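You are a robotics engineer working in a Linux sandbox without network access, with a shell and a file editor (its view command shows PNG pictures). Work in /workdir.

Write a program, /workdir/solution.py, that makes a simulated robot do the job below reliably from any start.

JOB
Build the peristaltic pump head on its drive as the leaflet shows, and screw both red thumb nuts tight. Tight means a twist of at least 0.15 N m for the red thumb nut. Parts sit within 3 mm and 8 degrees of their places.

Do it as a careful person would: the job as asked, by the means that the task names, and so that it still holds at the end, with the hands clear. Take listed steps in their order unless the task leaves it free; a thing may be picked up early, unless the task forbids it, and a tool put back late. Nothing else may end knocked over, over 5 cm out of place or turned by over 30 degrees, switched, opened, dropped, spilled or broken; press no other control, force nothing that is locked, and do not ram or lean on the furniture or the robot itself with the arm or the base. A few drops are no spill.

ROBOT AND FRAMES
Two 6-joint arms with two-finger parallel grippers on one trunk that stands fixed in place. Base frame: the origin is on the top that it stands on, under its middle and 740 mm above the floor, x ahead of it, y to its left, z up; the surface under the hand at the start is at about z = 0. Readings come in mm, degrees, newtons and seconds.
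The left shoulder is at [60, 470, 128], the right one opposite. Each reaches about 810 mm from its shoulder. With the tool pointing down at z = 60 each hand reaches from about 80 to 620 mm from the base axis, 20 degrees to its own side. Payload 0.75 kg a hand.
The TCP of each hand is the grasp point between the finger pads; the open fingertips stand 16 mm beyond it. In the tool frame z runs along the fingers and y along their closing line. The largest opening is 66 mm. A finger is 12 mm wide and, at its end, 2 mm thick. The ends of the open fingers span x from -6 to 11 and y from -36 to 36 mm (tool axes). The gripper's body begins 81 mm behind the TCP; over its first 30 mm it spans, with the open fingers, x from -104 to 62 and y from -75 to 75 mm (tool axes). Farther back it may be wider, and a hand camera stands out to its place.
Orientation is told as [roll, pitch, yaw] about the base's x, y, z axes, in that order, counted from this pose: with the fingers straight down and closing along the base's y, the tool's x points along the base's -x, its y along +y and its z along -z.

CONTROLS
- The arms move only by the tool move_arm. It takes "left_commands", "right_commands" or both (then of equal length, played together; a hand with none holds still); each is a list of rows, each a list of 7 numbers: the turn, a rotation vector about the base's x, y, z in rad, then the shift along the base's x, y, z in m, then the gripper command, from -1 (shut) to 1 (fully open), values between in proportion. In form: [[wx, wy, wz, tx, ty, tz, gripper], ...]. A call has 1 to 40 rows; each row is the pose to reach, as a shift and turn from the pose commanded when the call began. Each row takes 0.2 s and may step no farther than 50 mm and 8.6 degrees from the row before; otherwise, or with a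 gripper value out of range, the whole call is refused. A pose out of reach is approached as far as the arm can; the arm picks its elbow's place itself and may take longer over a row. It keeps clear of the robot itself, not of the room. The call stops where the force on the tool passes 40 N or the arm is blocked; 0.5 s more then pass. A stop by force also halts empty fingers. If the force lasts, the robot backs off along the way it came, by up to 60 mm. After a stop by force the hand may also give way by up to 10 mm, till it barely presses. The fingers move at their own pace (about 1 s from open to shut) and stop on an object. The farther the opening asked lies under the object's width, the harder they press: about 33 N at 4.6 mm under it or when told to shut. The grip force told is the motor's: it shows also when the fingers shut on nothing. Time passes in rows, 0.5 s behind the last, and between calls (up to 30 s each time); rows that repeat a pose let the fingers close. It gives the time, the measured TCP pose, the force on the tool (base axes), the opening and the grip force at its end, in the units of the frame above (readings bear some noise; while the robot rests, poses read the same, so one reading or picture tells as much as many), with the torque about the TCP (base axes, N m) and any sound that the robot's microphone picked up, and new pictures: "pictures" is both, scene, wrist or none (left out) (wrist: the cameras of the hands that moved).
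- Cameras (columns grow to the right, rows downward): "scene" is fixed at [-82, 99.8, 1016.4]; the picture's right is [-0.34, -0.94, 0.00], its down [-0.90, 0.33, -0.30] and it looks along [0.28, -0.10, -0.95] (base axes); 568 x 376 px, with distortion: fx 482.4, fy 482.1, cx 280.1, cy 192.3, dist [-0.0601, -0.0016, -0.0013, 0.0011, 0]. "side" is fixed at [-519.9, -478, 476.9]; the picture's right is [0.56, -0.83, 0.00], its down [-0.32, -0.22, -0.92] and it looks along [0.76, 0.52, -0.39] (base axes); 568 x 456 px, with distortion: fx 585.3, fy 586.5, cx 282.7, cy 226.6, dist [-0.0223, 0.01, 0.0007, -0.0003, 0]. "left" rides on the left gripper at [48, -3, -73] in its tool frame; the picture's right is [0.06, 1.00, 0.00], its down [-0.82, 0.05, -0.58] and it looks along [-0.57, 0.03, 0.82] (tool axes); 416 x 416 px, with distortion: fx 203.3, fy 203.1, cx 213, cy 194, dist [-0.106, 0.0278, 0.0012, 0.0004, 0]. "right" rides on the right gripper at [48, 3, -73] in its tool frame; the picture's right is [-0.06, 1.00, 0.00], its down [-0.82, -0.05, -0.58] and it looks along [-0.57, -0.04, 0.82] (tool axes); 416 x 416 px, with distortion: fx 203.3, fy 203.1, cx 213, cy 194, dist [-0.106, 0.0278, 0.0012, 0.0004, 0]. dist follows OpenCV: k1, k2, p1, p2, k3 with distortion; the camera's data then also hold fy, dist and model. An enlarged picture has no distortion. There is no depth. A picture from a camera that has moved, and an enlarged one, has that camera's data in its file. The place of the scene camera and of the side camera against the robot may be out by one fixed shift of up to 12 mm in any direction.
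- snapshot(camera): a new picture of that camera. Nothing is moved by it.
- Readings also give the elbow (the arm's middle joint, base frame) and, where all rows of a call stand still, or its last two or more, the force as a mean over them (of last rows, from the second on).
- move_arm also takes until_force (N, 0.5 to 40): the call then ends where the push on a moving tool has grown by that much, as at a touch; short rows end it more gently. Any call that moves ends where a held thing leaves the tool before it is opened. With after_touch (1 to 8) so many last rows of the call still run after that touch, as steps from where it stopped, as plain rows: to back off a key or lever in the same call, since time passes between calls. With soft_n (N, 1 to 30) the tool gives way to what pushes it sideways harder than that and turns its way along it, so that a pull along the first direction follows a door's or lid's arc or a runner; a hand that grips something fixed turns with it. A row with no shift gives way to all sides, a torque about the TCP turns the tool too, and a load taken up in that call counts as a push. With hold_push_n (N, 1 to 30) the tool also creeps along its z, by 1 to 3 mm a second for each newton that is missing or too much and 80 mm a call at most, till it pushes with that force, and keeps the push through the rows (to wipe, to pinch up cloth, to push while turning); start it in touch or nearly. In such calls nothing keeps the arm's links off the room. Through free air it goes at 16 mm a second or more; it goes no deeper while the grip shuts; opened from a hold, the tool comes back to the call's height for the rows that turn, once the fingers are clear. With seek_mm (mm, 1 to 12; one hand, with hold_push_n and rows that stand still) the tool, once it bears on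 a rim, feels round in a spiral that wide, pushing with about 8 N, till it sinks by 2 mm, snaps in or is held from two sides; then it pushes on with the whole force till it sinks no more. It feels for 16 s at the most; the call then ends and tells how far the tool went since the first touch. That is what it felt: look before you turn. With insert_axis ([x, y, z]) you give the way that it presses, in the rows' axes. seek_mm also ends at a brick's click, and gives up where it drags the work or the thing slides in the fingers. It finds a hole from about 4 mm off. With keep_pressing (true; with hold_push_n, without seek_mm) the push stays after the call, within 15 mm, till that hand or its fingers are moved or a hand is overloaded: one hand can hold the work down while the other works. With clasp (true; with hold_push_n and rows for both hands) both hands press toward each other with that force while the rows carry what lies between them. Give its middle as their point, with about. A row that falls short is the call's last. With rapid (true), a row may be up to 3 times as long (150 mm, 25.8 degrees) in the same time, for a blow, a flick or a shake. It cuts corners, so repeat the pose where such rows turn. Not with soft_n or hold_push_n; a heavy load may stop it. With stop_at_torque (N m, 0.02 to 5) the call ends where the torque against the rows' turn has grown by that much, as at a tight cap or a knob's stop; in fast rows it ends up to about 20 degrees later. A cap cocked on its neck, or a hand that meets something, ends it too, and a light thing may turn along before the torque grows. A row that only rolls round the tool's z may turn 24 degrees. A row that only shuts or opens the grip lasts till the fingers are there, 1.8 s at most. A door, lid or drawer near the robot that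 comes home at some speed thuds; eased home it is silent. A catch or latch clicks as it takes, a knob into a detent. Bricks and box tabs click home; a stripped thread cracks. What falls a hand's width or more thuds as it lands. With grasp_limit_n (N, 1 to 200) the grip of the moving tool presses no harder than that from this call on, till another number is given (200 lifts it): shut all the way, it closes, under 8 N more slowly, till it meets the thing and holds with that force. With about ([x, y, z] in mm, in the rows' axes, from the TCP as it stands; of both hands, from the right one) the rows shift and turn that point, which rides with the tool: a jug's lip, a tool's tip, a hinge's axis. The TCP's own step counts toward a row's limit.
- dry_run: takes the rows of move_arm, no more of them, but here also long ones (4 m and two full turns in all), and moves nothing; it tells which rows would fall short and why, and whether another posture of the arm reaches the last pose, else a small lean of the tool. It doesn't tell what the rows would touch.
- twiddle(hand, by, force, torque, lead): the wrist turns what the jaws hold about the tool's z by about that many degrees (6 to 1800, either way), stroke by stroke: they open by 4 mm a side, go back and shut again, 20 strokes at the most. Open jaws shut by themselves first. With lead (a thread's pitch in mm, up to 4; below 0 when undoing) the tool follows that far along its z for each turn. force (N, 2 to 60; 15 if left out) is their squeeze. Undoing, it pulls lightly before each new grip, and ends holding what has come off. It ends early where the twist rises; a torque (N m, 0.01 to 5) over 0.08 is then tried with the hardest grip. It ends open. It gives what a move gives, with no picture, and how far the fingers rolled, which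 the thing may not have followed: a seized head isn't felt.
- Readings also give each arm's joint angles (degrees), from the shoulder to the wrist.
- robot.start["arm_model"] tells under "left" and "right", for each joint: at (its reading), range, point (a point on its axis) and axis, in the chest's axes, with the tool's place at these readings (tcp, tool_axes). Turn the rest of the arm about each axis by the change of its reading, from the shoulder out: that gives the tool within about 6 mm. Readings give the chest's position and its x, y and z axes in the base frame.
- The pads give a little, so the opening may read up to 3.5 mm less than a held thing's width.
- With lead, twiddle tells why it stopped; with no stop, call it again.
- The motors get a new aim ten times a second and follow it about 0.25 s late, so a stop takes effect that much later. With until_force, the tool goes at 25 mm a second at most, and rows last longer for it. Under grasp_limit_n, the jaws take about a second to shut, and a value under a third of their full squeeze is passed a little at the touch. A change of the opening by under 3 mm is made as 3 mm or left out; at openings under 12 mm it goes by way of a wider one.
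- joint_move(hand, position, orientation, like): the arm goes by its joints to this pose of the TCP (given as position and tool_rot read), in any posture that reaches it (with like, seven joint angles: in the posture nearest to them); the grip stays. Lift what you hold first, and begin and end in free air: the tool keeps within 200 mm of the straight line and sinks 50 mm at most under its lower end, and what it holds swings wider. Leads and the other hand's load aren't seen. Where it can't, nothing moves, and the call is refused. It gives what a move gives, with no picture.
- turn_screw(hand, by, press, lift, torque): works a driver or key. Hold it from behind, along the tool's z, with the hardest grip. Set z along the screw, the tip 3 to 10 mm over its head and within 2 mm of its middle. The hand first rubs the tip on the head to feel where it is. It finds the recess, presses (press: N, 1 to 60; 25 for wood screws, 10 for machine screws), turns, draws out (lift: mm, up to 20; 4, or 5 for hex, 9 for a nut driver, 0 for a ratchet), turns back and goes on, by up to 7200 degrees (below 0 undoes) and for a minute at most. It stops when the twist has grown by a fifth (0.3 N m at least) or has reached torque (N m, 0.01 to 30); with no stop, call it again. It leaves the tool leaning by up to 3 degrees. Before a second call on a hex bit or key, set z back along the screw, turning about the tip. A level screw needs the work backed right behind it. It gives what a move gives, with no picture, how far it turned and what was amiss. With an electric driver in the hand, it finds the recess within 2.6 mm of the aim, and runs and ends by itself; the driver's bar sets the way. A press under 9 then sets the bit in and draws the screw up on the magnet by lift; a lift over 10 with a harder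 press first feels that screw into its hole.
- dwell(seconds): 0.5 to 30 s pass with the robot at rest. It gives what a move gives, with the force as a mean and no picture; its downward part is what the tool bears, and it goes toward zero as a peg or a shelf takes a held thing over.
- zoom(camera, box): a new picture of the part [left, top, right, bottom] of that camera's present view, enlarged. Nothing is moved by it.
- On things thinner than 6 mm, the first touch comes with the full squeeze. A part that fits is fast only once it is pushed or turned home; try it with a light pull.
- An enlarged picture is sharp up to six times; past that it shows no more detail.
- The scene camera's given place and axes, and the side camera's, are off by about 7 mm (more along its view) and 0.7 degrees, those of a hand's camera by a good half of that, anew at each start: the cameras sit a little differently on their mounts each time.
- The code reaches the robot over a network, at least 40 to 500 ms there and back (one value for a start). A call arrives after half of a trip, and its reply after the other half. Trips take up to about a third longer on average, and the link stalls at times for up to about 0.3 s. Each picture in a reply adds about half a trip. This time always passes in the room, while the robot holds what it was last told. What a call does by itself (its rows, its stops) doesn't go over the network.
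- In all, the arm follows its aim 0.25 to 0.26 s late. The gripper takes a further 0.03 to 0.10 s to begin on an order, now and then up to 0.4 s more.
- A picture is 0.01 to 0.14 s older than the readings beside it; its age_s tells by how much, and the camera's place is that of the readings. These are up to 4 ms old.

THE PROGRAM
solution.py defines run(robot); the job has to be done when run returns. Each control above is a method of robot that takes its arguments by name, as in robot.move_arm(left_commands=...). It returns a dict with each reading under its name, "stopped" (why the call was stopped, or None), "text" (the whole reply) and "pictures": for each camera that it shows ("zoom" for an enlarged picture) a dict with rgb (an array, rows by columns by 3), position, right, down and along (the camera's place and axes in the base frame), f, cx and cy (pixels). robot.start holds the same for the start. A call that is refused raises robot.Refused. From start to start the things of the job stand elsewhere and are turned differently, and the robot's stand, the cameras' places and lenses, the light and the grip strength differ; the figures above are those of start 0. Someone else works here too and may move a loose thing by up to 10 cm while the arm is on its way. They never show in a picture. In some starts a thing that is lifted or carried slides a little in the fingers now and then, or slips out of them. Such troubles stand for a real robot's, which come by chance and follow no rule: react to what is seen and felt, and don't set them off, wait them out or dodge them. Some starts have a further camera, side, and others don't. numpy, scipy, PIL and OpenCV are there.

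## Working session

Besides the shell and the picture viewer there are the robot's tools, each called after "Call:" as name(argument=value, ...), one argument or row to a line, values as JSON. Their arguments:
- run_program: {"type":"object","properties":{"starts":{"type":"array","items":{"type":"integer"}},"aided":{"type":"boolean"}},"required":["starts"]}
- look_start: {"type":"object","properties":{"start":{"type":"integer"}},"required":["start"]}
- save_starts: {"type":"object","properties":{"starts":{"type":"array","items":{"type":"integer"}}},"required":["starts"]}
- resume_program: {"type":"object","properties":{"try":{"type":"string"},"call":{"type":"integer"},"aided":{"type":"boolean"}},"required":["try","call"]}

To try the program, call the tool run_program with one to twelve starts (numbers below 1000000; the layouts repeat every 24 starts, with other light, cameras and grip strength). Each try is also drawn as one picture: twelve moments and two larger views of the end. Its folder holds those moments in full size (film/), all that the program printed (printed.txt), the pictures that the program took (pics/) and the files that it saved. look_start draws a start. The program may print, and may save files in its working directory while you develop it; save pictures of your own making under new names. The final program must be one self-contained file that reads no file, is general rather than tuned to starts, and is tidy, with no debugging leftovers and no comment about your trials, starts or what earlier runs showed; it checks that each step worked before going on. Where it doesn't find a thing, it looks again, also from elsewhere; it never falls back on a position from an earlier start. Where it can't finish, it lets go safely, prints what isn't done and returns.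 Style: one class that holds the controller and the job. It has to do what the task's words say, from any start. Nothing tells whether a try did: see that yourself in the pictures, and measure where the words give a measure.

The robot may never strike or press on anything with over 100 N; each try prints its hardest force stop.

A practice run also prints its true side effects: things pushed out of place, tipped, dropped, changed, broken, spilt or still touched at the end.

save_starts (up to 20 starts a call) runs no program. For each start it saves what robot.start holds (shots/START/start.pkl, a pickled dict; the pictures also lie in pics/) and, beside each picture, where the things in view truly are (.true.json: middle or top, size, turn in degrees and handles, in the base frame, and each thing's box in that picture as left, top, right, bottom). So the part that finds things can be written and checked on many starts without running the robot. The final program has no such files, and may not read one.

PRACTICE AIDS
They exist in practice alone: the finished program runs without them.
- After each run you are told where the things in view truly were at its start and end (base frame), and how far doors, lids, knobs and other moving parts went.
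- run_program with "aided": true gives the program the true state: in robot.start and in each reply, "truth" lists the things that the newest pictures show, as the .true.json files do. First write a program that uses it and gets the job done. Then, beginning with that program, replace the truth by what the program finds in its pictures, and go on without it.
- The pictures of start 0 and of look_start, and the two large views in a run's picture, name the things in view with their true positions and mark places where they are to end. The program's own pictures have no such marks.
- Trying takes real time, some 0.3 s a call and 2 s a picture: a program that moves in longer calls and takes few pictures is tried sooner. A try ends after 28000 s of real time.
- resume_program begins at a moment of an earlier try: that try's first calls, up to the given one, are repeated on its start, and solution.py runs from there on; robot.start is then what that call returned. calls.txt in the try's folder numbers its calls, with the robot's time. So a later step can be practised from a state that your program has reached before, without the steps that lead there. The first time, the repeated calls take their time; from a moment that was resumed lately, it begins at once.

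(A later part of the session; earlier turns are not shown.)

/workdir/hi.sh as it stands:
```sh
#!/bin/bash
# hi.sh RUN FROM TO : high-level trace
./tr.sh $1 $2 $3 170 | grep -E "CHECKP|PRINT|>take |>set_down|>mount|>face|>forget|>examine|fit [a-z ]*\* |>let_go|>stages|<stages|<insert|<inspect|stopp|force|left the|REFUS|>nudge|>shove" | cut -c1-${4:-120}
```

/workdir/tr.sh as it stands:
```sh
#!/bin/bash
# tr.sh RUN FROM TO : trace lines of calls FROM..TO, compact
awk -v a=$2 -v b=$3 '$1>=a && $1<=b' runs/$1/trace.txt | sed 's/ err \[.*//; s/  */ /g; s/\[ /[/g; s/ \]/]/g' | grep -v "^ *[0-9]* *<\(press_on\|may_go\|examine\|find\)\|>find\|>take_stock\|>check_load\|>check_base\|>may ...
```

```bash
cd /workdir && ./hi.sh 036_start240 195 300 110 | grep -v "stages\|fit .* 0\.[0-4]" | awk '{$1=$1};1' | head -40 | tr '\n' ';'; python3 fitpics.py 036_start247 /tmp/m.png 98:r 164:r 170:r 174:r 178:r 182:r; grep -n "snapshot" runs/036_start247/calls.txt | cut -c1-60 | tail -22 | tr '\n' ' '
```

```text
195 fit roller* 1.00/95 at [293.2 -255.2 8.7] yaw 0.5 tilt 90.7 d [-9.9 -9.8 1.1 -69.3 69.5 70.2];196 >take roller[293.2 -255.2 8.7] .;197 >examine R roller[293.2 -255.2 8.7];198 fit roller* 0.97/113 at [294.3 -253.1 11.2] yaw -179.5 tilt 89.8 d [1.2 2.2 2.6 0. -0.8 0.];198 fit roller* 0.97/113 at [294.3 -253.1 11.2] yaw 0.5 tilt 89.8 d [-5.4 -9.5 3.6 -69.8 68.9 69.5];206 >mount R rotor[187.6 45. 69.6] [[0. 21. 6.] [-21. 0. 6.]];206 >set_down R <itertools.chain object at 0x7f72b5b94370>;213 >let_go R;215 >take roller[88.6 229. -1.4] .;217 >examine L roller[88.6 229. -1.4];230 >mount L rotor[187.6 45. 69.6] [[0. 21. 6.] [-21. 0. 6.]];244 <insert True;244 >let_go L 45.0;247 <inspect True;247 CHECKPOINT 247;247 >face [132.6 -69.8 0.] 240;294 PRINT Gave up: no roller is to be seen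 that a hand can take. Not done: roller, plate, cassette, nut, nut.;142:142 245.3 s snapshot 166:166 278.7 s snapshot 168:168 281.1 s snapshot 170:170 283.5 s snapshot 173:173 289.1 s snapshot 175:175 291.6 s snapshot 177:177 295.4 s snapshot 179:179 298.0 s snapshot 181:181 300.8 s snapshot 183:183 307.7 s snapshot 186:186 318.1 s snapshot 188:188 326.1 s snapshot 190:190 331.8 s snapshot 192:192 339.8 s snapshot 195:195 349.5 s snapshot 197:197 352.1 s snapshot 199:199 355.0 s snapshot 201:201 361.9 s snapshot 204:204 372.2 s snapshot 206:206 380.2 s snapshot 208:208 385.8 s snapshot 210:210 393.7 s snapshot Traceback (most recent call last):
  File "/workdir/fitpics.py", line 16, in <module>
    im = cv2.resize(np.ascontiguousarray(list(e['r']['pictures'].values())[0]['rgb'][:, :, ::-1]).astype(np.uint8), (480, 480), interpolation=cv2.INTER_CUBIC)
                                         ~~~~~~~~~~~~~~~~~~~~~~~~~~~~~~~~~^^^
IndexError: list index out of range
```

```bash
cd /workdir && ls && wc -l src/*.py
```

```text
__pycache__
build.sh
devextra.py
devlib.py
devtail.py
dr.py
dr2.py
dr3.py
dr4.py
ed.py
exp.py
feas.py
fing.pkl
fitpics.py
fr.py
fr2.py
g1.py
g2.py
g3.py
g4.py
g5.py
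g6.py
g7.py
geo.py
h1.py
h10.py
h2.py
h3.py
h4.py
h5.py
h6.py
h7.py
h8.py
h9.py
hi.sh
k1.py
k10.py
k2.py
k3.py
k4.py
k5.py
k6.py
k7.py
k8.py
k9.py
kin.py
lay.py
lib.py
m1.py
mont.py
n1.py
nuts.sh
nv.py
obs6.pkl
p1.py
pics
plot.py
q1.py
q10.py
q11.py
q12.py
q13.py
q2.py
q3.py
q4.py
q5.py
q6.py
q7.py
q8.py
q9.py
runs
shots
solution.py
src
start0
sv.py
t1.py
t2.py
t3.py
t_drop.py
t_dry.py
t_fric.py
t_hand.py
t_nut.py
t_res.py
tr.sh
   15 src/0_head.py
  373 src/a_vision.py
  180 src/b_parts.py
  271 src/c_arms.py
  184 src/d_finding.py
  197 src/e_planning.py
  688 src/m_control.py
 1908 total
```

```bash
cd /workdir && sed -n 1,420p src/m_control.py
```

```text
# ---------------------------------------------------------------- the controller and the job

ORDER = ["rotor", "roller", "roller", "roller", "roller", "plate", "cassette", "nut", "nut"]
# Where each part goes: rollers and plate on the rotor, the others on the drive.
SEATS = {"rotor": [(0, 0, COLLAR)], "roller": [(*pin, ROTOR_DISC) for pin in PINS], "plate": [(0, 0, ROTOR_HUB)],
         "cassette": [(0, 0, DECK)], "nut": [(0, 0, COLLAR + ROTOR_HUB + 8), (*STUD, DECK + 26)]}
# The heights above its seat at which a part meets the pins or the shaft that it goes on, and its holes.
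ENTRIES = {"rotor": (46.5, 23.0), "roller": (26.0,), "plate": (21.0, 6.5), "cassette": (36.5, 14.0)}
HOLES = {"plate": PINS, "cassette": (STUD, *DOWELS)}
# Where a hand goes to look the table over: x, y to its own side, and the way that its camera faces.
LOOKOUTS = [(130, 280, -90), (170, 70, -90), (240, 100, 0), (200, 0, -45), (230, 260, 0), (120, 180, 170),
            (200, 150, 90), (60, 200, -130), (330, 330, 20), (0, 260, 150)]
PITCH = 1.0                       # of the threads (mm)
TIGHT = 0.15                      # the least twist of a tight nut (N m)


def holes_of(part):
    """Where the mouths of a held part's holes are, in the tool's frame."""
    return carry(part.in_tool, [(*hole, 0.0) for hole in HOLES.get(part.kind, [(0, 0)])])


def entry_of(kind, seat):
    """The height above its seat at which a part first meets what it goes on."""
    return (STUD_TOP if seat[1, 3] else SHAFT_TOP) - seat[2, 3] if kind == "nut" else ENTRIES[kind][0]


def is_tight(twists):
    """Whether a nut that has borne these twists is tight: the nearer they are to the least, the more it takes."""
    return any(np.sum(np.greater(twists, TIGHT + margin)) >= count for margin, count in ((0.07, 2), (0.025, 5), (0.01, 10)))


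class PumpBuilder:
    def __init__(self, robot):
        self.robot = robot
        self.arms = [new_arm(name, robot.start) for name in ("right", "left")]
        self.mast = new_thing("mast", np.eye(4), 15.0)
        self.feet = [new_thing("arm foot", arm.guard.pose, 3.0) for arm in self.arms]
        self.drive = new_thing("drive", np.eye(4))
        self.things, self.mounted, self.last_seen = [self.mast, *self.feet], [], {}
        self.table = None           # a map of where the table is bare
        self.at_work = None         # the arm that isn't parked
        self.released = None        # a part that has left the hand and hasn't been looked for since
        self.phantoms = []          # places at which a part was looked for in vain
        self.done, self.bumps = 0, 0

    def others(self, *spared):
        return [thing for thing in self.things if not any(thing is one for one in spared)]

    def loose(self, *kinds):
        return [thing for thing in self.things if thing.loose and thing.kind in kinds]

    def wanted(self, colour):
        return [kind for kind in COLOUR if COLOUR[kind] == colour and kind in ORDER[self.done:]]

    def note(self, kind, pose):
        part = new_thing(kind, pose, 5.0, True)
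        part.strikes = 2 * sum(np.linalg.norm(middle_of(part) - place) < 20 for place in self.phantoms)
        self.things.append(part)

    def forget(self, part):
        self.things, self.last_seen[part.kind] = self.others(part), middle_of(part)

    def screens(self, *spared):
        return [(thing.shape, thing.pose, min(thing.doubt, 4.0) + 0.4) for thing in self.others(*spared)
                if thing.kind != "rest"]

    # -------- moving

    def heard(self, reply):
        for arm in self.arms:
            take_readings(arm, reply)
        return reply

    def steer(self, arm, stations, opening=None, hold=1, **options):
        """Take the joints through stations, the last of which is held for some rows more; tell why it stopped."""
        if opening is not None:
            arm.asked = opening
        poses, aim, resting = commands(arm, stations)
        poses += poses[-1:] * hold
        stopped = None
        while len(poses) > 1 and not stopped:
            rows, poses = rows_of(poses[:37], arm.asked), poses[36:]
            stopped = self.heard(self.robot.move_arm(**{arm.name + "_commands": rows}, **options))["stopped"]
        most = give(arm, arm.joints)[1] + 0.005
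        arm.lead = np.zeros(6) if stopped else np.clip(aim - 0.3 * resting - 0.7 * arm.joints, -most, most)
        if arm.load and not arm.asked and arm.opening < arm.load.width - 5:
            self.released = self.let_go(arm, 10.0)
            raise RuntimeError("the %s has slipped out of the hand" % self.released.kind)
        return stopped

    def slide(self, arm, goal, pace=10.0, **options):
        return self.steer(arm, joints_along(arm, glide(arm, true_pose(arm), goal, pace)), **options)

    def set_jaws(self, arm, opening):
        self.steer(arm, [arm.joints], opening, hold=0)

    def settle(self, arm, goal, slack, points=((0.0, 0.0, FINGERTIP),)):
        """Edge up to a pose till some points of the tool are within slack (mm) of their places, sideways."""
        for _ in range(6):
            now = true_pose(arm)
            shifts, spin = carry(goal, points) - carry(now, points), gap(now, goal)[3:]
            if np.linalg.norm(shifts[:, :2], axis=1).max() < slack and abs(shifts[0, 2]) < 2 and np.linalg.norm(spin) < 0.016:
                break
            if np.abs(shifts).max() > 5 or np.linalg.norm(spin) > 0.04:
                stopped = self.slide(arm, goal, 8.0)
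            else:
                stopped = self.steer(arm, [trimmed(arm, np.concatenate([shifts.mean(0), spin]), np.mean(points, axis=0))])
            if stopped or (arm.force[2] > 16 and true_pose(arm)[2, 3] > goal[2, 3] + 1):
                break

    def press_on(self, arm, goal, force):
        """Move gently to a pose, unless something is in the way; tell by how much the hand stays above it."""
        above = true_pose(arm)[2, 3] - goal[2, 3]
        for _ in range(4):
            before, stopped = above, self.slide(arm, goal, 4.0, until_force=force)
            above = true_pose(arm)[2, 3] - goal[2, 3]
            if above < 1.2 or (stopped and before - above < 1.0):
                break
        return above

    def roll(self, arm, degrees, sink=0.0, **options):
        """Turn the wrist to a roll, after sinking a little if that is asked."""
        joints = trimmed(arm, np.array([0, 0, -sink, 0, 0, 0]), np.zeros(3))
        return self.steer(arm, [joints] * bool(sink) + [rolled(arm, joints, degrees)], hold=0, **options)

    def may_go(self, arm, poses):
        """Whether the robot would follow these poses, which it doesn't where it might meet itself."""
        rows = rows_of(commands(arm, joints_along(arm, poses))[0], arm.asked)
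        return not any(key.endswith("fall short") for key in self.robot.dry_run(**{arm.name + "_commands": rows}))

    def travel(self, arm, goal, opening=None):
        """Go to a pose through the open, once the other arm is out of the way."""
        if self.at_work and self.at_work is not arm:
            self.park(self.at_work)
        self.at_work = arm
        opening = arm.asked if arm.load or opening is None else opening
        path = route(arm, goal, max(opening, arm.opening), self.things)
        if path is None:
            raise RuntimeError("no free way for the %s hand" % arm.name)
        if self.steer(arm, joints_along(arm, path), opening, hold=2):
            self.bumps += 1
            raise (RuntimeError if self.bumps < 4 else LookupError)("the %s hand was stopped on its way" % arm.name)

    def approach(self, arm, tool, stop, opening=None):
        """Travel to a stop short of a pose at which to take or put a part; bar that pose if the hand doesn't get there."""
        arm.barred.append(tool)
        self.travel(arm, stop, opening)
        arm.barred.pop()

    def park(self, arm):
        self.travel(arm, tool_pose([200, 360 * arm.side, 300], -45 * arm.side), FULL_OPENING)
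        self.at_work = None

    def go_over(self, arm, point, height, yaw):
        """Go, fingers down, to the free place nearest to the one above a point."""
        for pose in within_reach(arm, np.array([point[0], point[1], height], float), yaw):
            if room(arm, pose, FULL_OPENING, [*self.things, arm.guard], arm.load) > WIDE_BERTH:
                return self.travel(arm, pose, FULL_OPENING)
        raise RuntimeError("no free place to look from")

    def face(self, point, height):
        """Bring the nearer hand's camera to bear on a point, and give that arm."""
        arm = min(self.arms, key=lambda arm: np.linalg.norm(arm.shoulder - point))
        outward = unit((point - arm.shoulder) * [1, 1, 0])
        self.go_over(arm, point - 0.3 * height * outward, point[2] + height, np.degrees(np.arctan2(outward[1], outward[0])))
        return arm

    # -------- looking

    def seen_by(self, arm, picture):
        view = view_of(picture)
        view.arm, view.joints, view.opening = arm, arm.joints, arm.opening
        placed(view)
        if arm.load:
            view.screens.append((arm.load.shape, view.tool @ arm.load.in_tool, 1.0))
        return view

    def look(self, arm):
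        return self.seen_by(arm, self.robot.snapshot(camera=arm.name)["pictures"][arm.name])

    def zoom(self, arm, point, radius):
        """An enlarged picture of what lies within a radius of a point."""
        lens, size = arm.lens, arm.lens.rgb.shape[0]
        lens.pose = true_pose(arm) @ arm.mount
        ring = project(lens, point + radius * np.vstack([lens.pose[:3, :2].T, -lens.pose[:3, :2].T]))
        half = float(np.clip(np.ptp(ring, axis=0).max() / 2, size / 12, size / 2))
        x, y = np.clip((ring.min(0) + ring.max(0)) / 2, half, size - half).tolist()
        reply = self.robot.zoom(camera=arm.name, box=[x - half, y - half, x + half, y + half])
        return self.seen_by(arm, reply["pictures"]["zoom"])

    def place_camera(self, arm):
        """Find out how the camera sits on the hand; tell whether that worked."""
        mount = camera_mount(arm, self.zoom(arm, carry(true_pose(arm), [0, 0, 8]), 50))
        if mount is not None:
            arm.mount = mount
        return mount is not None

    def sight_drive(self, arm, wide):
        """A sighting of the drive, if the arm's wide view shows its collar or what sits on that."""
        colour, height = ("blue", COLLAR + ROTOR_PIN / 2) if self.mounted else ("brass", COLLAR)
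        for pixel in blobs(wide, colour, DECK)[:3]:
            fit = fit_drive(self.drive.kind, wide, pixel, height)
            if fit.share > LIKELY:
                view = self.zoom(arm, carry(fit.pose, [0, 14, DECK]), 105)
                fit = fit_shape(self.drive.shape, fit.pose, view, (3, 2, 1, 0.6), (3, 3, 4, 3, 3, 3))
                if fit.share > LIKELY:
                    return sighting(view, fit)
        return None

    def survey(self):
        """Look the table over with both hands, and learn from the drive how the arms differ from their readings."""
        for arm in self.arms:
            self.park(arm)
        views, sightings = [], []
        for arm in self.arms:
            known, found = False, None
            for number, (x, y, yaw) in enumerate(LOOKOUTS):
                if number >= 2 and found:
                    break
                self.go_over(arm, (x, y * arm.side), 300, yaw * arm.side)
                known = known or self.place_camera(arm)
                views.append(self.look(arm))
                if number == 0:
                    arm.table = table_colour(views[-1])
                elif known:
                    found = self.sight_drive(arm, views[-1])
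            if not found:
                raise RuntimeError("the %s hand doesn't find the drive" % arm.name)
            sightings.append(found)
            self.things = [*self.others(self.drive), self.drive]
            self.drive.pose = calibrate(self.arms, sightings)
            for height, yaw in ((215, -10), (190, -150)):
                self.go_over(arm, middle_of(self.drive), height, yaw * arm.side)
                view = self.zoom(arm, carry(self.drive.pose, [0, 14, DECK]), 105)
                fit = fit_near(self.drive.shape, self.drive.pose, view, (16, 8, 4, 2, 1, 0.6), (12, 12, 8, 4, 4, 5))
                if fit.share > LIKELY:
                    sightings.append(sighting(view, fit))
                    self.drive.pose = calibrate(self.arms, sightings)
        self.map_table([placed(view) for view in views])

    def map_table(self, views):
        for view in views:
            self.refresh(self.mast, view, 6.0)
        for arm in self.arms:
            arm.guard.pose[:2, 3] = arm.shoulder[:2] + arm.errors[6:8]
        self.table = chart(views, "table", 0.0, self.screens())
        for kind, stencil, radius, least in (("leaflet", leaflet_stencil, 290, LIKELY), ("rest", rest_stencil, 112, SURE)):
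            agreement, pose = best_match(self.table, stencil, radius)
            if agreement > least:
                self.things.append(new_thing(kind, pose, 10.0 if kind == "leaflet" else 6.0))
        self.take_stock(views)

    def refresh(self, thing, view, doubt):
        """Bring the place of a thing up to date, if a wide view shows it near where it was."""
        reach = thing.doubt + 6
        fit = fit_shape(thing.shape, thing.pose, view, (reach, reach / 2, 2.6, 2.0), (reach, reach, 1.5, 0.3, 0.3, 3),
                        self.screens(thing))
        if fit.share > LIKELY and fit.count > 20:
            thing.pose, thing.doubt = fit.pose, doubt
        elif thing.kind in COLOUR and filled(view, thing.kind, thing.pose, "table") > 0.75:
            self.forget(thing)

    def take_stock(self, views):
        """Note the loose parts that these views show and that aren't known yet."""
        held = [arm.load for arm in self.arms if arm.load]
        if not any(thing.kind == "cassette" for thing in self.things + self.mounted + held):
            agreement, pose = best_match(chart(views, "dark", 24.0, self.screens()), cassette_stencil, 100)
            if agreement > LIKELY:
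                self.note("cassette", pose)
        for colour in filter(self.wanted, ("blue", "red", "light")):
            patches = [(rays(view, [pixel])[0, 2], view, pixel) for view in views for pixel in blobs(view, colour)]
            for _, view, pixel in sorted(patches, key=lambda patch: patch[0]):
                place, screens = on_level(view, [pixel], PATCHES[colour][0]), self.screens(*self.loose(*COLOUR))
                twins = [thing for thing in self.things if COLOUR.get(thing.kind) == colour
                         and np.linalg.norm(middle_of(thing) - place) < thing.shape.radius + 2 * thing.doubt]
                if not twins and not screened(place, view.pose[:3, 3], screens + view.screens[2:])[0]:
                    fit = recognise(view, self.wanted(colour), pixel, screens)
                    if fit:
                        self.note(fit.kind, fit.pose)

    def review(self, arm, point, *spared):
        """Bring what lies round a point up to date."""
        view = self.look(arm)
        for thing in self.others(*spared, *self.mounted):
            if thing.shape.edges and thing is not self.drive \
                    and distance(thing.shape.solids, carry(inverse(thing.pose), point)) < 70:
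                self.refresh(thing, view, 1.5)
        self.take_stock([view])

    def examine(self, arm, part):
        """Look at a loose part from close by and bring its pose up to date; forget it if it isn't there."""
        view = self.zoom(arm, middle_of(part), part.shape.radius + 14 + 3 * part.doubt)
        screens = [(thing.shape, thing.pose, 0.5) for thing in self.others(part) if not thing.loose]
        upright = tilt_of(part.pose) < 5
        guess = frame(about_z(yaw_of(part.pose)), part.pose[:3, 3]) if upright else part.pose
        spread = (8, 8, 4, 1.5, 1.5, 8) if upright else (8, 8, 4, 6, 6, 8)
        spins = (0, 6, -6) if part.kind == "cassette" else (0,)
        guesses = [frame(None, shift) @ guess @ frame(about_z(spin)) for shift in (2 + part.doubt) * AROUND for spin in spins]
        fit = best_fit(part.kind, guesses, view, 5 + 0.6 * part.doubt, spread, screens)
        kinds = self.wanted(COLOUR.get(part.kind))
        if kinds and not (upright and fit.share > (SURE if len(kinds) == 1 else 0.88) and filled(view, part.kind, fit.pose) > 0.6):
            near = [pixel for pixel in blobs(view, COLOUR[part.kind])
                    if np.linalg.norm(on_level(view, [pixel], middle_of(part)[2]) - middle_of(part)) < 35]
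            other = recognise(view, kinds, near[0], screens) if near else None
            if other and other.merit > merit(fit):
                fit, part.kind, part.shape = other, other.kind, SHAPES[other.kind]
        if fit.share < LIKELY:
            self.phantoms.append(middle_of(part))
            self.forget(part)
            return False
        part.pose, part.doubt = likewise(part, fit.pose), 0.0
        return True

    def find(self, kind):
        """The likeliest loose part of a kind; if none is known, the hands go looking for one."""
        def known():
            return [part for part in self.loose(kind) if part.strikes < 6]

        if not known() and kind in self.last_seen:
            self.take_stock([self.look(self.face(self.last_seen.pop(kind) * [1, 1, 0], 240))])
        for part in self.loose(*self.wanted(COLOUR.get(kind))):
            if not known() and part.doubt:
                self.examine(self.face(middle_of(part), 90), part)
        for lookouts, height in ((LOOKOUTS[:2], 300), (LOOKOUTS[2:], 240)):
            for arm in sorted(self.arms, key=lambda arm: arm is not self.at_work):
                for x, y, yaw in lookouts:
                    if not known():
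                        self.go_over(arm, (x, y * arm.side), height, yaw * arm.side)
                        self.take_stock([self.look(arm)])
        if not known():
            raise LookupError("no %s is to be seen that a hand can take" % kind)
        return min(known(), key=lambda part: (part.strikes // 2, part.pose[2, 3] < DECK / 2, tilt_of(part.pose) > 45,
                                              np.linalg.norm(middle_of(part) - middle_of(self.drive))))

    def check_load(self, arm):
        """See how the held part sits in the fingers."""
        part = arm.load
        view = self.zoom(arm, carry(true_pose(arm) @ part.in_tool, part.shape.middle), part.shape.radius + 10)
        view.pose, view.screens = arm.mount, [(finger, np.eye(4), margin) for finger, _, margin in view.screens[:2]]
        fit = fit_held(part, view)
        if fit.share > LIKELY:
            part.in_tool = fit.pose

    def move_drive(self, pose):
        shift = pose @ inverse(self.drive.pose)
        for thing in [self.drive, *self.mounted]:
            thing.pose = shift @ thing.pose

    def check_base(self, arm, base):
        """See where the drive, with all that is on it, is from here; and the rotor, if that is the base."""
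        view = self.zoom(arm, carry(self.drive.pose, [0, 14, DECK]), 90)
        fit = fit_near(self.drive.shape, self.drive.pose, view, (5, 2.5, 1, 0.6), (3, 3, 1.5, 0.6, 0.6, 2),
                       self.screens(self.drive))
        if fit.share < 0.42:
            arm = self.face(self.drive.pose[:3, 3], 270)
            seen = self.sight_drive(arm, self.look(arm))
            if seen:
                self.move_drive(true_pose(arm) @ seen.in_tool)
            raise RuntimeError("the drive had to be looked for anew")
        self.move_drive(fit.pose)
        if base is not self.drive:
            fit = fit_shape(base.shape, base.pose, self.zoom(arm, middle_of(base), 42), (2, 1, 0.6),
                            (1, 1, 0.5, 0.5, 0.5, 2), self.screens(base))
            if fit.share > LIKELY and fit.count > 60:
                base.pose = fit.pose

    # -------- handling parts

    def stages(self, part, seats):
        """Lists of places on the table to set a part down at on its way to one of the seats, the best first."""
        things, places = self.others(part), []
        spots = free_spots(self.table, part.shape.radius, self.arms, things)
        for spot in spots:
            for yaw in range(0, SYMMETRY[part.kind], 30):
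                place = lying_at(part.shape, about_z(yaw), spot)
                onward = best_transfer(self.arms, new_thing(part.kind, place), seats, things, part.kind == "nut")
                if onward:
                    places.append((onward.cost, place))
        cheapest = min([cost for cost, _ in places], default=0.0)
        yield [place for cost, place in places if cost < cheapest + 4]
        yield [place for cost, place in places if cost >= cheapest + 4]
        if part.kind in ("roller", "nut") and tilt_of(part.pose) > 45:
            sideways = [(lying_at(part.shape, about_z(yaw) @ turn([0, -np.pi / 2, 0]), spot), frame(None, spot))
                        for spot in spots[7:] for yaw in range(0, 360, 30)]
            yield [place for place, upright in sideways
                   if best_transfer(self.arms, new_thing(part.kind, place), [upright], things)]

    def way_for(self, part, seats):
        """The best way to take a part: straight to one of the seats, or else by way of the table."""
        direct = best_transfer(self.arms, part, seats, self.others(part), part.kind == "nut")
        if not direct or direct.cost > 14:
            for places in self.stages(part, seats):
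                way = best_transfer(self.arms, part, places, self.others(part))
                if way:
                    return way
        return direct

    def fetch(self, kind, seats):
        """Take one step toward having a part of this kind in a hand."""
        part = self.find(kind)
        way = self.way_for(part, seats) if not part.doubt or tilt_of(part.pose) < 5 else None
        if way:
            self.take(part, way)
        elif part.doubt:
            arm = self.face(middle_of(part), 90)
            if self.examine(arm, part):
                self.review(arm, middle_of(part), part)
        else:
            part.strikes += 3
            if kind == "roller" and tilt_of(part.pose) > 45:
                part.pose = likewise(part, upended(part.shape, part.pose))

    def take(self, part, way):
        """Pick a part up, unless a close look shows that it has to be done otherwise."""
        arm, grip = way.arm, way.grip
        expected, kind = part.pose @ grip.tool, part.kind
        self.approach(arm, expected, backed_off(expected, STANDOFF), grip.opening)
        found = self.examine(arm, part)
        if not found:
            arm.barred.append(expected)
```

```bash
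cd /workdir && sed -n 420,700p src/m_control.py
```

```text
            arm.barred.append(expected)
        self.review(arm, middle_of(part), part)
        tool = part.pose @ grip.tool
        change = gap(expected, tool)
        if not found or part.kind != kind or np.linalg.norm(change[:3]) > 18 or np.linalg.norm(change[3:]) > 0.25 \
                or hold_cost(arm, part, part.pose, tool, grip.opening, self.others(part)) > max(way.cost, 14):
            return
        if not self.may_go(arm, [backed_off(tool, length) for length in (24, 12, 0, -2)]):
            arm.barred.append(tool)
            return
        self.settle(arm, backed_off(tool, 24), 1.0)
        if self.press_on(arm, tool, 14) < 2.5:
            self.settle(arm, tool, 1.5)
            in_tool = inverse(true_pose(arm)) @ part.pose
            self.set_jaws(arm, 0.0)
            if abs(arm.opening + 1.5 - grip.width) < 3:
                in_tool[1, 3] -= carry(in_tool @ grip.tool, [0, 0, 10])[1]
                part.in_tool, part.width, part.opening = in_tool, grip.width, grip.opening
                for either in self.arms:
                    either.barred.clear()
                arm.load, part.arm, self.things = part, arm, self.others(part)
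                self.slide(arm, raised(tool, STANDOFF if lowest(part.shape, part.pose) > DECK else 30))
                self.check_load(arm)
                return
            self.set_jaws(arm, grip.opening)
        arm.barred.append(tool)
        part.doubt, part.strikes = 3.0, part.strikes + 1
        self.slide(arm, backed_off(tool, STANDOFF))

    def let_go(self, arm, lift=STANDOFF):
        part, arm.load = arm.load, None
        part.pose, part.doubt = true_pose(arm) @ part.in_tool, 2.0
        self.things.append(part)
        self.set_jaws(arm, part.opening)
        self.slide(arm, raised(true_pose(arm), lift), hold=2)
        return part

    def set_down(self, arm, choices):
        """Put the held part on the table, at a place from the first of some lists that has one within reach."""
        part = arm.load
        poses = (best_put(arm, part, part.in_tool, part.opening, places, self.things)[1] for places in choices)
        pose = next((pose for pose in poses if pose is not None), None)
        if pose is None:
            raise RuntimeError("no place to set the %s down" % part.kind)
        goal = pose @ inverse(part.in_tool)
        self.approach(arm, goal, raised(goal, STANDOFF))
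        self.check_load(arm)
        goal = pose @ inverse(part.in_tool)
        self.settle(arm, raised(goal, 12), 2.0)
        if self.press_on(arm, raised(goal, -12), 10) > 22:
            arm.barred.append(goal)
            self.slide(arm, raised(goal, STANDOFF))
        else:
            self.let_go(arm)

    def anywhere(self, part):
        return [lying_at(part.shape, about_z(yaw), spot) for yaw in range(0, SYMMETRY[part.kind], 30)
                for spot in free_spots(self.table, part.shape.radius, self.arms, self.things)]

    def line_up(self, arm, base, seat, height):
        """Hold the part at a height above its seat on the base, by sight; give the tool's pose for the seat."""
        part, goal = arm.load, None
        for _ in range(3):
            self.check_load(arm)
            self.check_base(arm, base)
            spin, step = yaw_of(inverse(base.pose @ seat) @ true_pose(arm) @ part.in_tool), SYMMETRY[part.kind]
            last = goal
            goal = base.pose @ seat @ frame(about_z(spin if step < 90 else spin - wrap(spin, step))) @ inverse(part.in_tool)
            self.settle(arm, raised(goal, height), 0.6, holes_of(part))
            if last is not None and np.abs(carry(goal, holes_of(part)) - carry(last, holes_of(part))).max() < 1.0:
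                break
        return goal

    def insert(self, arm, goal):
        """Lower the held part over its pins, lining it up before each entry; tell whether it went home."""
        entries = ENTRIES[arm.load.kind]
        for entry, following in zip(entries, [*entries[1:], -4.0]):
            self.settle(arm, raised(goal, entry + 3), 0.7, holes_of(arm.load))
            for height in (entry - 6, following + 3):
                if self.press_on(arm, raised(goal, height), 18) > 3.0:
                    return False
        return True

    def seated(self, arm, part, seat, entry):
        """See where a part has come to rest after it was let go; tell whether that is its seat, or a nut's thread."""
        view = self.zoom(arm, carry(seat, part.shape.middle), part.shape.radius + 14)
        step, spin = SYMMETRY[part.kind], yaw_of(inverse(seat) @ part.pose)
        seat, screens = seat @ frame(about_z(spin - wrap(spin, step))), self.screens(part)
        fit = max((fit_shape(part.shape, raised(seat, height), view, (3, 2, 1, 0.6), (2, 2, 3, 2, 2, 3), screens)
                   for height in np.arange(0, entry + 6, 5)), key=merit)
        if fit.share < LIKELY:
            return False
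        part.pose, part.doubt = fit.pose, 0.0
        miss = gap(seat, fit.pose)
        aside, above, tipped = (3.5, entry + 2.0, 0.15) if part.kind == "nut" and entry else (2.0, 2.0, 0.06)
        return np.linalg.norm(miss[:2]) < aside and miss[2] < above and np.linalg.norm(miss[3:5]) < tipped

    def start_nut(self, arm, goal, entry):
        """Set the held nut on its thread and give it a first turn; tell whether it went on."""
        self.settle(arm, raised(goal, entry + 3), 0.6, holes_of(arm.load))
        if self.press_on(arm, raised(goal, entry - 6), 12) > 3.5:
            return False
        self.roll(arm, sweep(arm, arm.opening, self.others(self.drive, *self.mounted))[1], 1.0, stop_at_torque=0.2)
        return True

    def mount(self, arm, base, seats):
        """Put the held part on one of the seats, or else on the table."""
        part, places = arm.load, [base.pose @ seat for seat in seats]
        cost, pose, place = best_put(arm, part, part.in_tool, part.opening, places, self.things)
        if cost < 14 and (part.kind != "nut" or (tilt_of(part.in_tool) > 174 and abs(part.in_tool[0, 3]) < 3.5)):
            seat = next(seat for seat, one in zip(seats, places) if one is place)
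            goal, entry = pose @ inverse(part.in_tool), entry_of(part.kind, seat)
            self.approach(arm, goal, raised(goal, entry + 14))
            for _ in range(4):
                goal = self.line_up(arm, base, seat, entry + 4)
                if self.start_nut(arm, goal, entry) if part.kind == "nut" else self.insert(arm, goal):
                    self.released = self.let_go(arm, 12.0 if part.kind == "nut" else STANDOFF)
                    return
                self.slide(arm, raised(goal, entry + 8), 6.0)
        self.set_down(arm, chain(self.stages(part, places), [self.anywhere(part)]))

    def inspect(self, arm, part, base, seats):
        """Tell whether the part that has left the hand is on one of the seats, looking from elsewhere if need be."""
        def aside(seat):
            return np.linalg.norm((base.pose @ seat - part.pose)[:2, 3])

        part.seat = min(seats, key=aside)
        for attempt in range(3 if aside(part.seat) < 25 else 0):
            if attempt == 2:
                self.go_over(arm, part.pose[:3, 3], SHAFT_TOP + 60, heading_of(true_pose(arm)) + 60)
            if attempt:
                self.check_base(arm, base)
            if self.seated(arm, part, base.pose @ part.seat, entry_of(part.kind, part.seat)):
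                return True
        if part.doubt:
            self.forget(part)
        return False

    def accept(self, part):
        """Count a part as a piece of the drive from now on."""
        part.loose = False
        self.mounted.append(part)
        if "drive with " + part.kind in SHAPES:
            self.things, self.drive.kind = self.others(*self.mounted), "drive with " + part.kind
            self.drive.shape = SHAPES[self.drive.kind]

    def fit_part(self, kind):
        """Fit one part of a kind, starting over after each setback."""
        base = self.mounted[0] if kind in ("roller", "plate") else self.drive
        taken = [tuple(part.seat[:3, 3]) for part in self.mounted if part.kind == kind]
        seats = [frame(None, offset) for offset in SEATS[kind] if offset not in taken]
        for _ in range(40):
            try:
                if self.released:
                    part = self.released
                    on_seat, self.released = self.inspect(self.at_work, part, base, seats), None
                    if on_seat:
                        return self.accept(part)
                elif self.at_work and self.at_work.load:
                    self.mount(self.at_work, base, seats)
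                else:
                    self.fetch(kind, [base.pose @ seat for seat in seats])
            except RuntimeError as setback:
                print(setback)
        raise LookupError("the %s doesn't go on" % kind)

    # -------- tightening the nuts

    def grip_nut(self, arm, nut, roll):
        """Turn the open hand back to a roll of its wrist, and take the nut anew where it is seen."""
        self.roll(arm, roll, -2.0, stop_at_torque=0.5)
        fit = fit_shape(nut.shape, nut.pose, self.zoom(arm, middle_of(nut), 26), (4, 2, 1, 0.6), (2, 2, 1, 0.5, 0.5, 3))
        if fit.share < LIKELY:
            raise RuntimeError("the nut isn't made out on its thread")
        nut.pose = frame(None, fit.pose[:3, 3])
        tool = tool_pose(nut.pose[:3, 3] + (FINGERTIP + 4.5) * UP, heading_of(true_pose(arm)))
        self.settle(arm, tool @ frame(None, (-1.2, 0, 0)), 0.9)
        self.set_jaws(arm, 0.0)
        if abs(arm.opening + 1.5 - nut.width) > 3:
            raise RuntimeError("the fingers have missed the nut")

    def stroke(self, arm, nut, last, level):
        """Turn the gripped nut on, by small steps near the level of its seat, till it is tight or the pads slip.

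        Give the twists with which it has resisted.
        """
        resisted, step, width, anchor = [], 10.0, arm.opening, true_pose(arm)
        while roll_of(arm) < last - 4 and len(resisted) < 9 and not is_tight(resisted):
            start, long = roll_of(arm), step > 40
            if long:
                self.roll(arm, min(start + step, last), 1.0, stop_at_torque=0.2)
            else:
                self.roll(arm, min(start + step, last))
            nut.pose[2, 3] = max(nut.pose[2, 3] - PITCH * (roll_of(arm) - start) / 360, level)
            twist = arm.twist - np.median(nut.idle)
            strayed = arm.opening < width - 1.1 or (not long and np.linalg.norm(gap(anchor, true_pose(arm))[:2]) > 2.4)
            if resisted or strayed or twist > 0.085:
                resisted.append(twist)
                step = 6.0
                if strayed or twist < 0.65 * max(resisted):
                    break
            else:
                nut.idle.append(arm.twist)
                step, anchor = max(22.0, 360 * (nut.pose[2, 3] - level - 1.0) / PITCH), true_pose(arm)
        return resisted

    def run_down(self, arm, nut, level):
        """Screw a nut down stroke by stroke till it resists; give the twists with which it does."""
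        low, high = sweep(arm, nut.opening, self.others(self.drive, *self.mounted))
        for _ in range(4 + int(15 * 360 / max(high - low, 40))):
            self.grip_nut(arm, nut, low)
            resisted = self.stroke(arm, nut, high, level)
            self.set_jaws(arm, nut.opening)
            if resisted:
                return resisted
        raise RuntimeError("the nut turns without getting tight")

    def tighten(self, nut):
        """Screw a nut that sits on its thread tight, and see that it is down on its seat."""
        arm, twists, nut.idle = nut.arm, [], [0.04]
        for _ in range(14):
            try:
                self.slide(arm, raised(true_pose(arm), max(0.0, nut.pose[2, 3] + 40 - true_pose(arm)[2, 3])))
                self.travel(arm, next(within_reach(arm, nut.pose[:3, 3] + 42 * UP, heading_of(true_pose(arm)))), nut.opening)
                self.check_base(arm, self.drive)
                if is_tight(twists) and self.seated(arm, nut, self.drive.pose @ nut.seat, 0.0):
                    return
                twists += self.run_down(arm, nut, carry(self.drive.pose, nut.seat[:3, 3])[2])
            except RuntimeError as setback:
                print(setback)
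                if arm.opening > nut.width / 2:
                    self.set_jaws(arm, nut.opening)
        raise LookupError("a nut isn't known to be tight on its seat")

    # -------- the job

    def build(self):
        if self.table is None:
            self.survey()
        while self.done < len(ORDER):
            self.fit_part(ORDER[self.done])
            if ORDER[self.done] == "nut":
                self.tighten(self.mounted[-1])
            self.done += 1
            self.things = self.others(*self.loose(*set(ORDER) - set(ORDER[self.done:])))

    def withdraw(self, arm):
        """Put down what the hand still holds, and take it away from the work."""
        if arm.load:
            self.set_down(arm, [self.anywhere(arm.load)])
        if not arm.load:
            self.park(arm)

    def work(self):
        setbacks = (LookupError, RuntimeError, self.robot.Refused)
        try:
            self.build()
        except setbacks as trouble:
            print("Gave up: %s. Not done: %s." % (trouble, ", ".join(ORDER[self.done:])))
        for _ in range(3):
            try:
                if self.at_work:
                    self.withdraw(self.at_work)
            except setbacks as trouble:
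                print(trouble)


def run(robot):
    PumpBuilder(robot).work()
```

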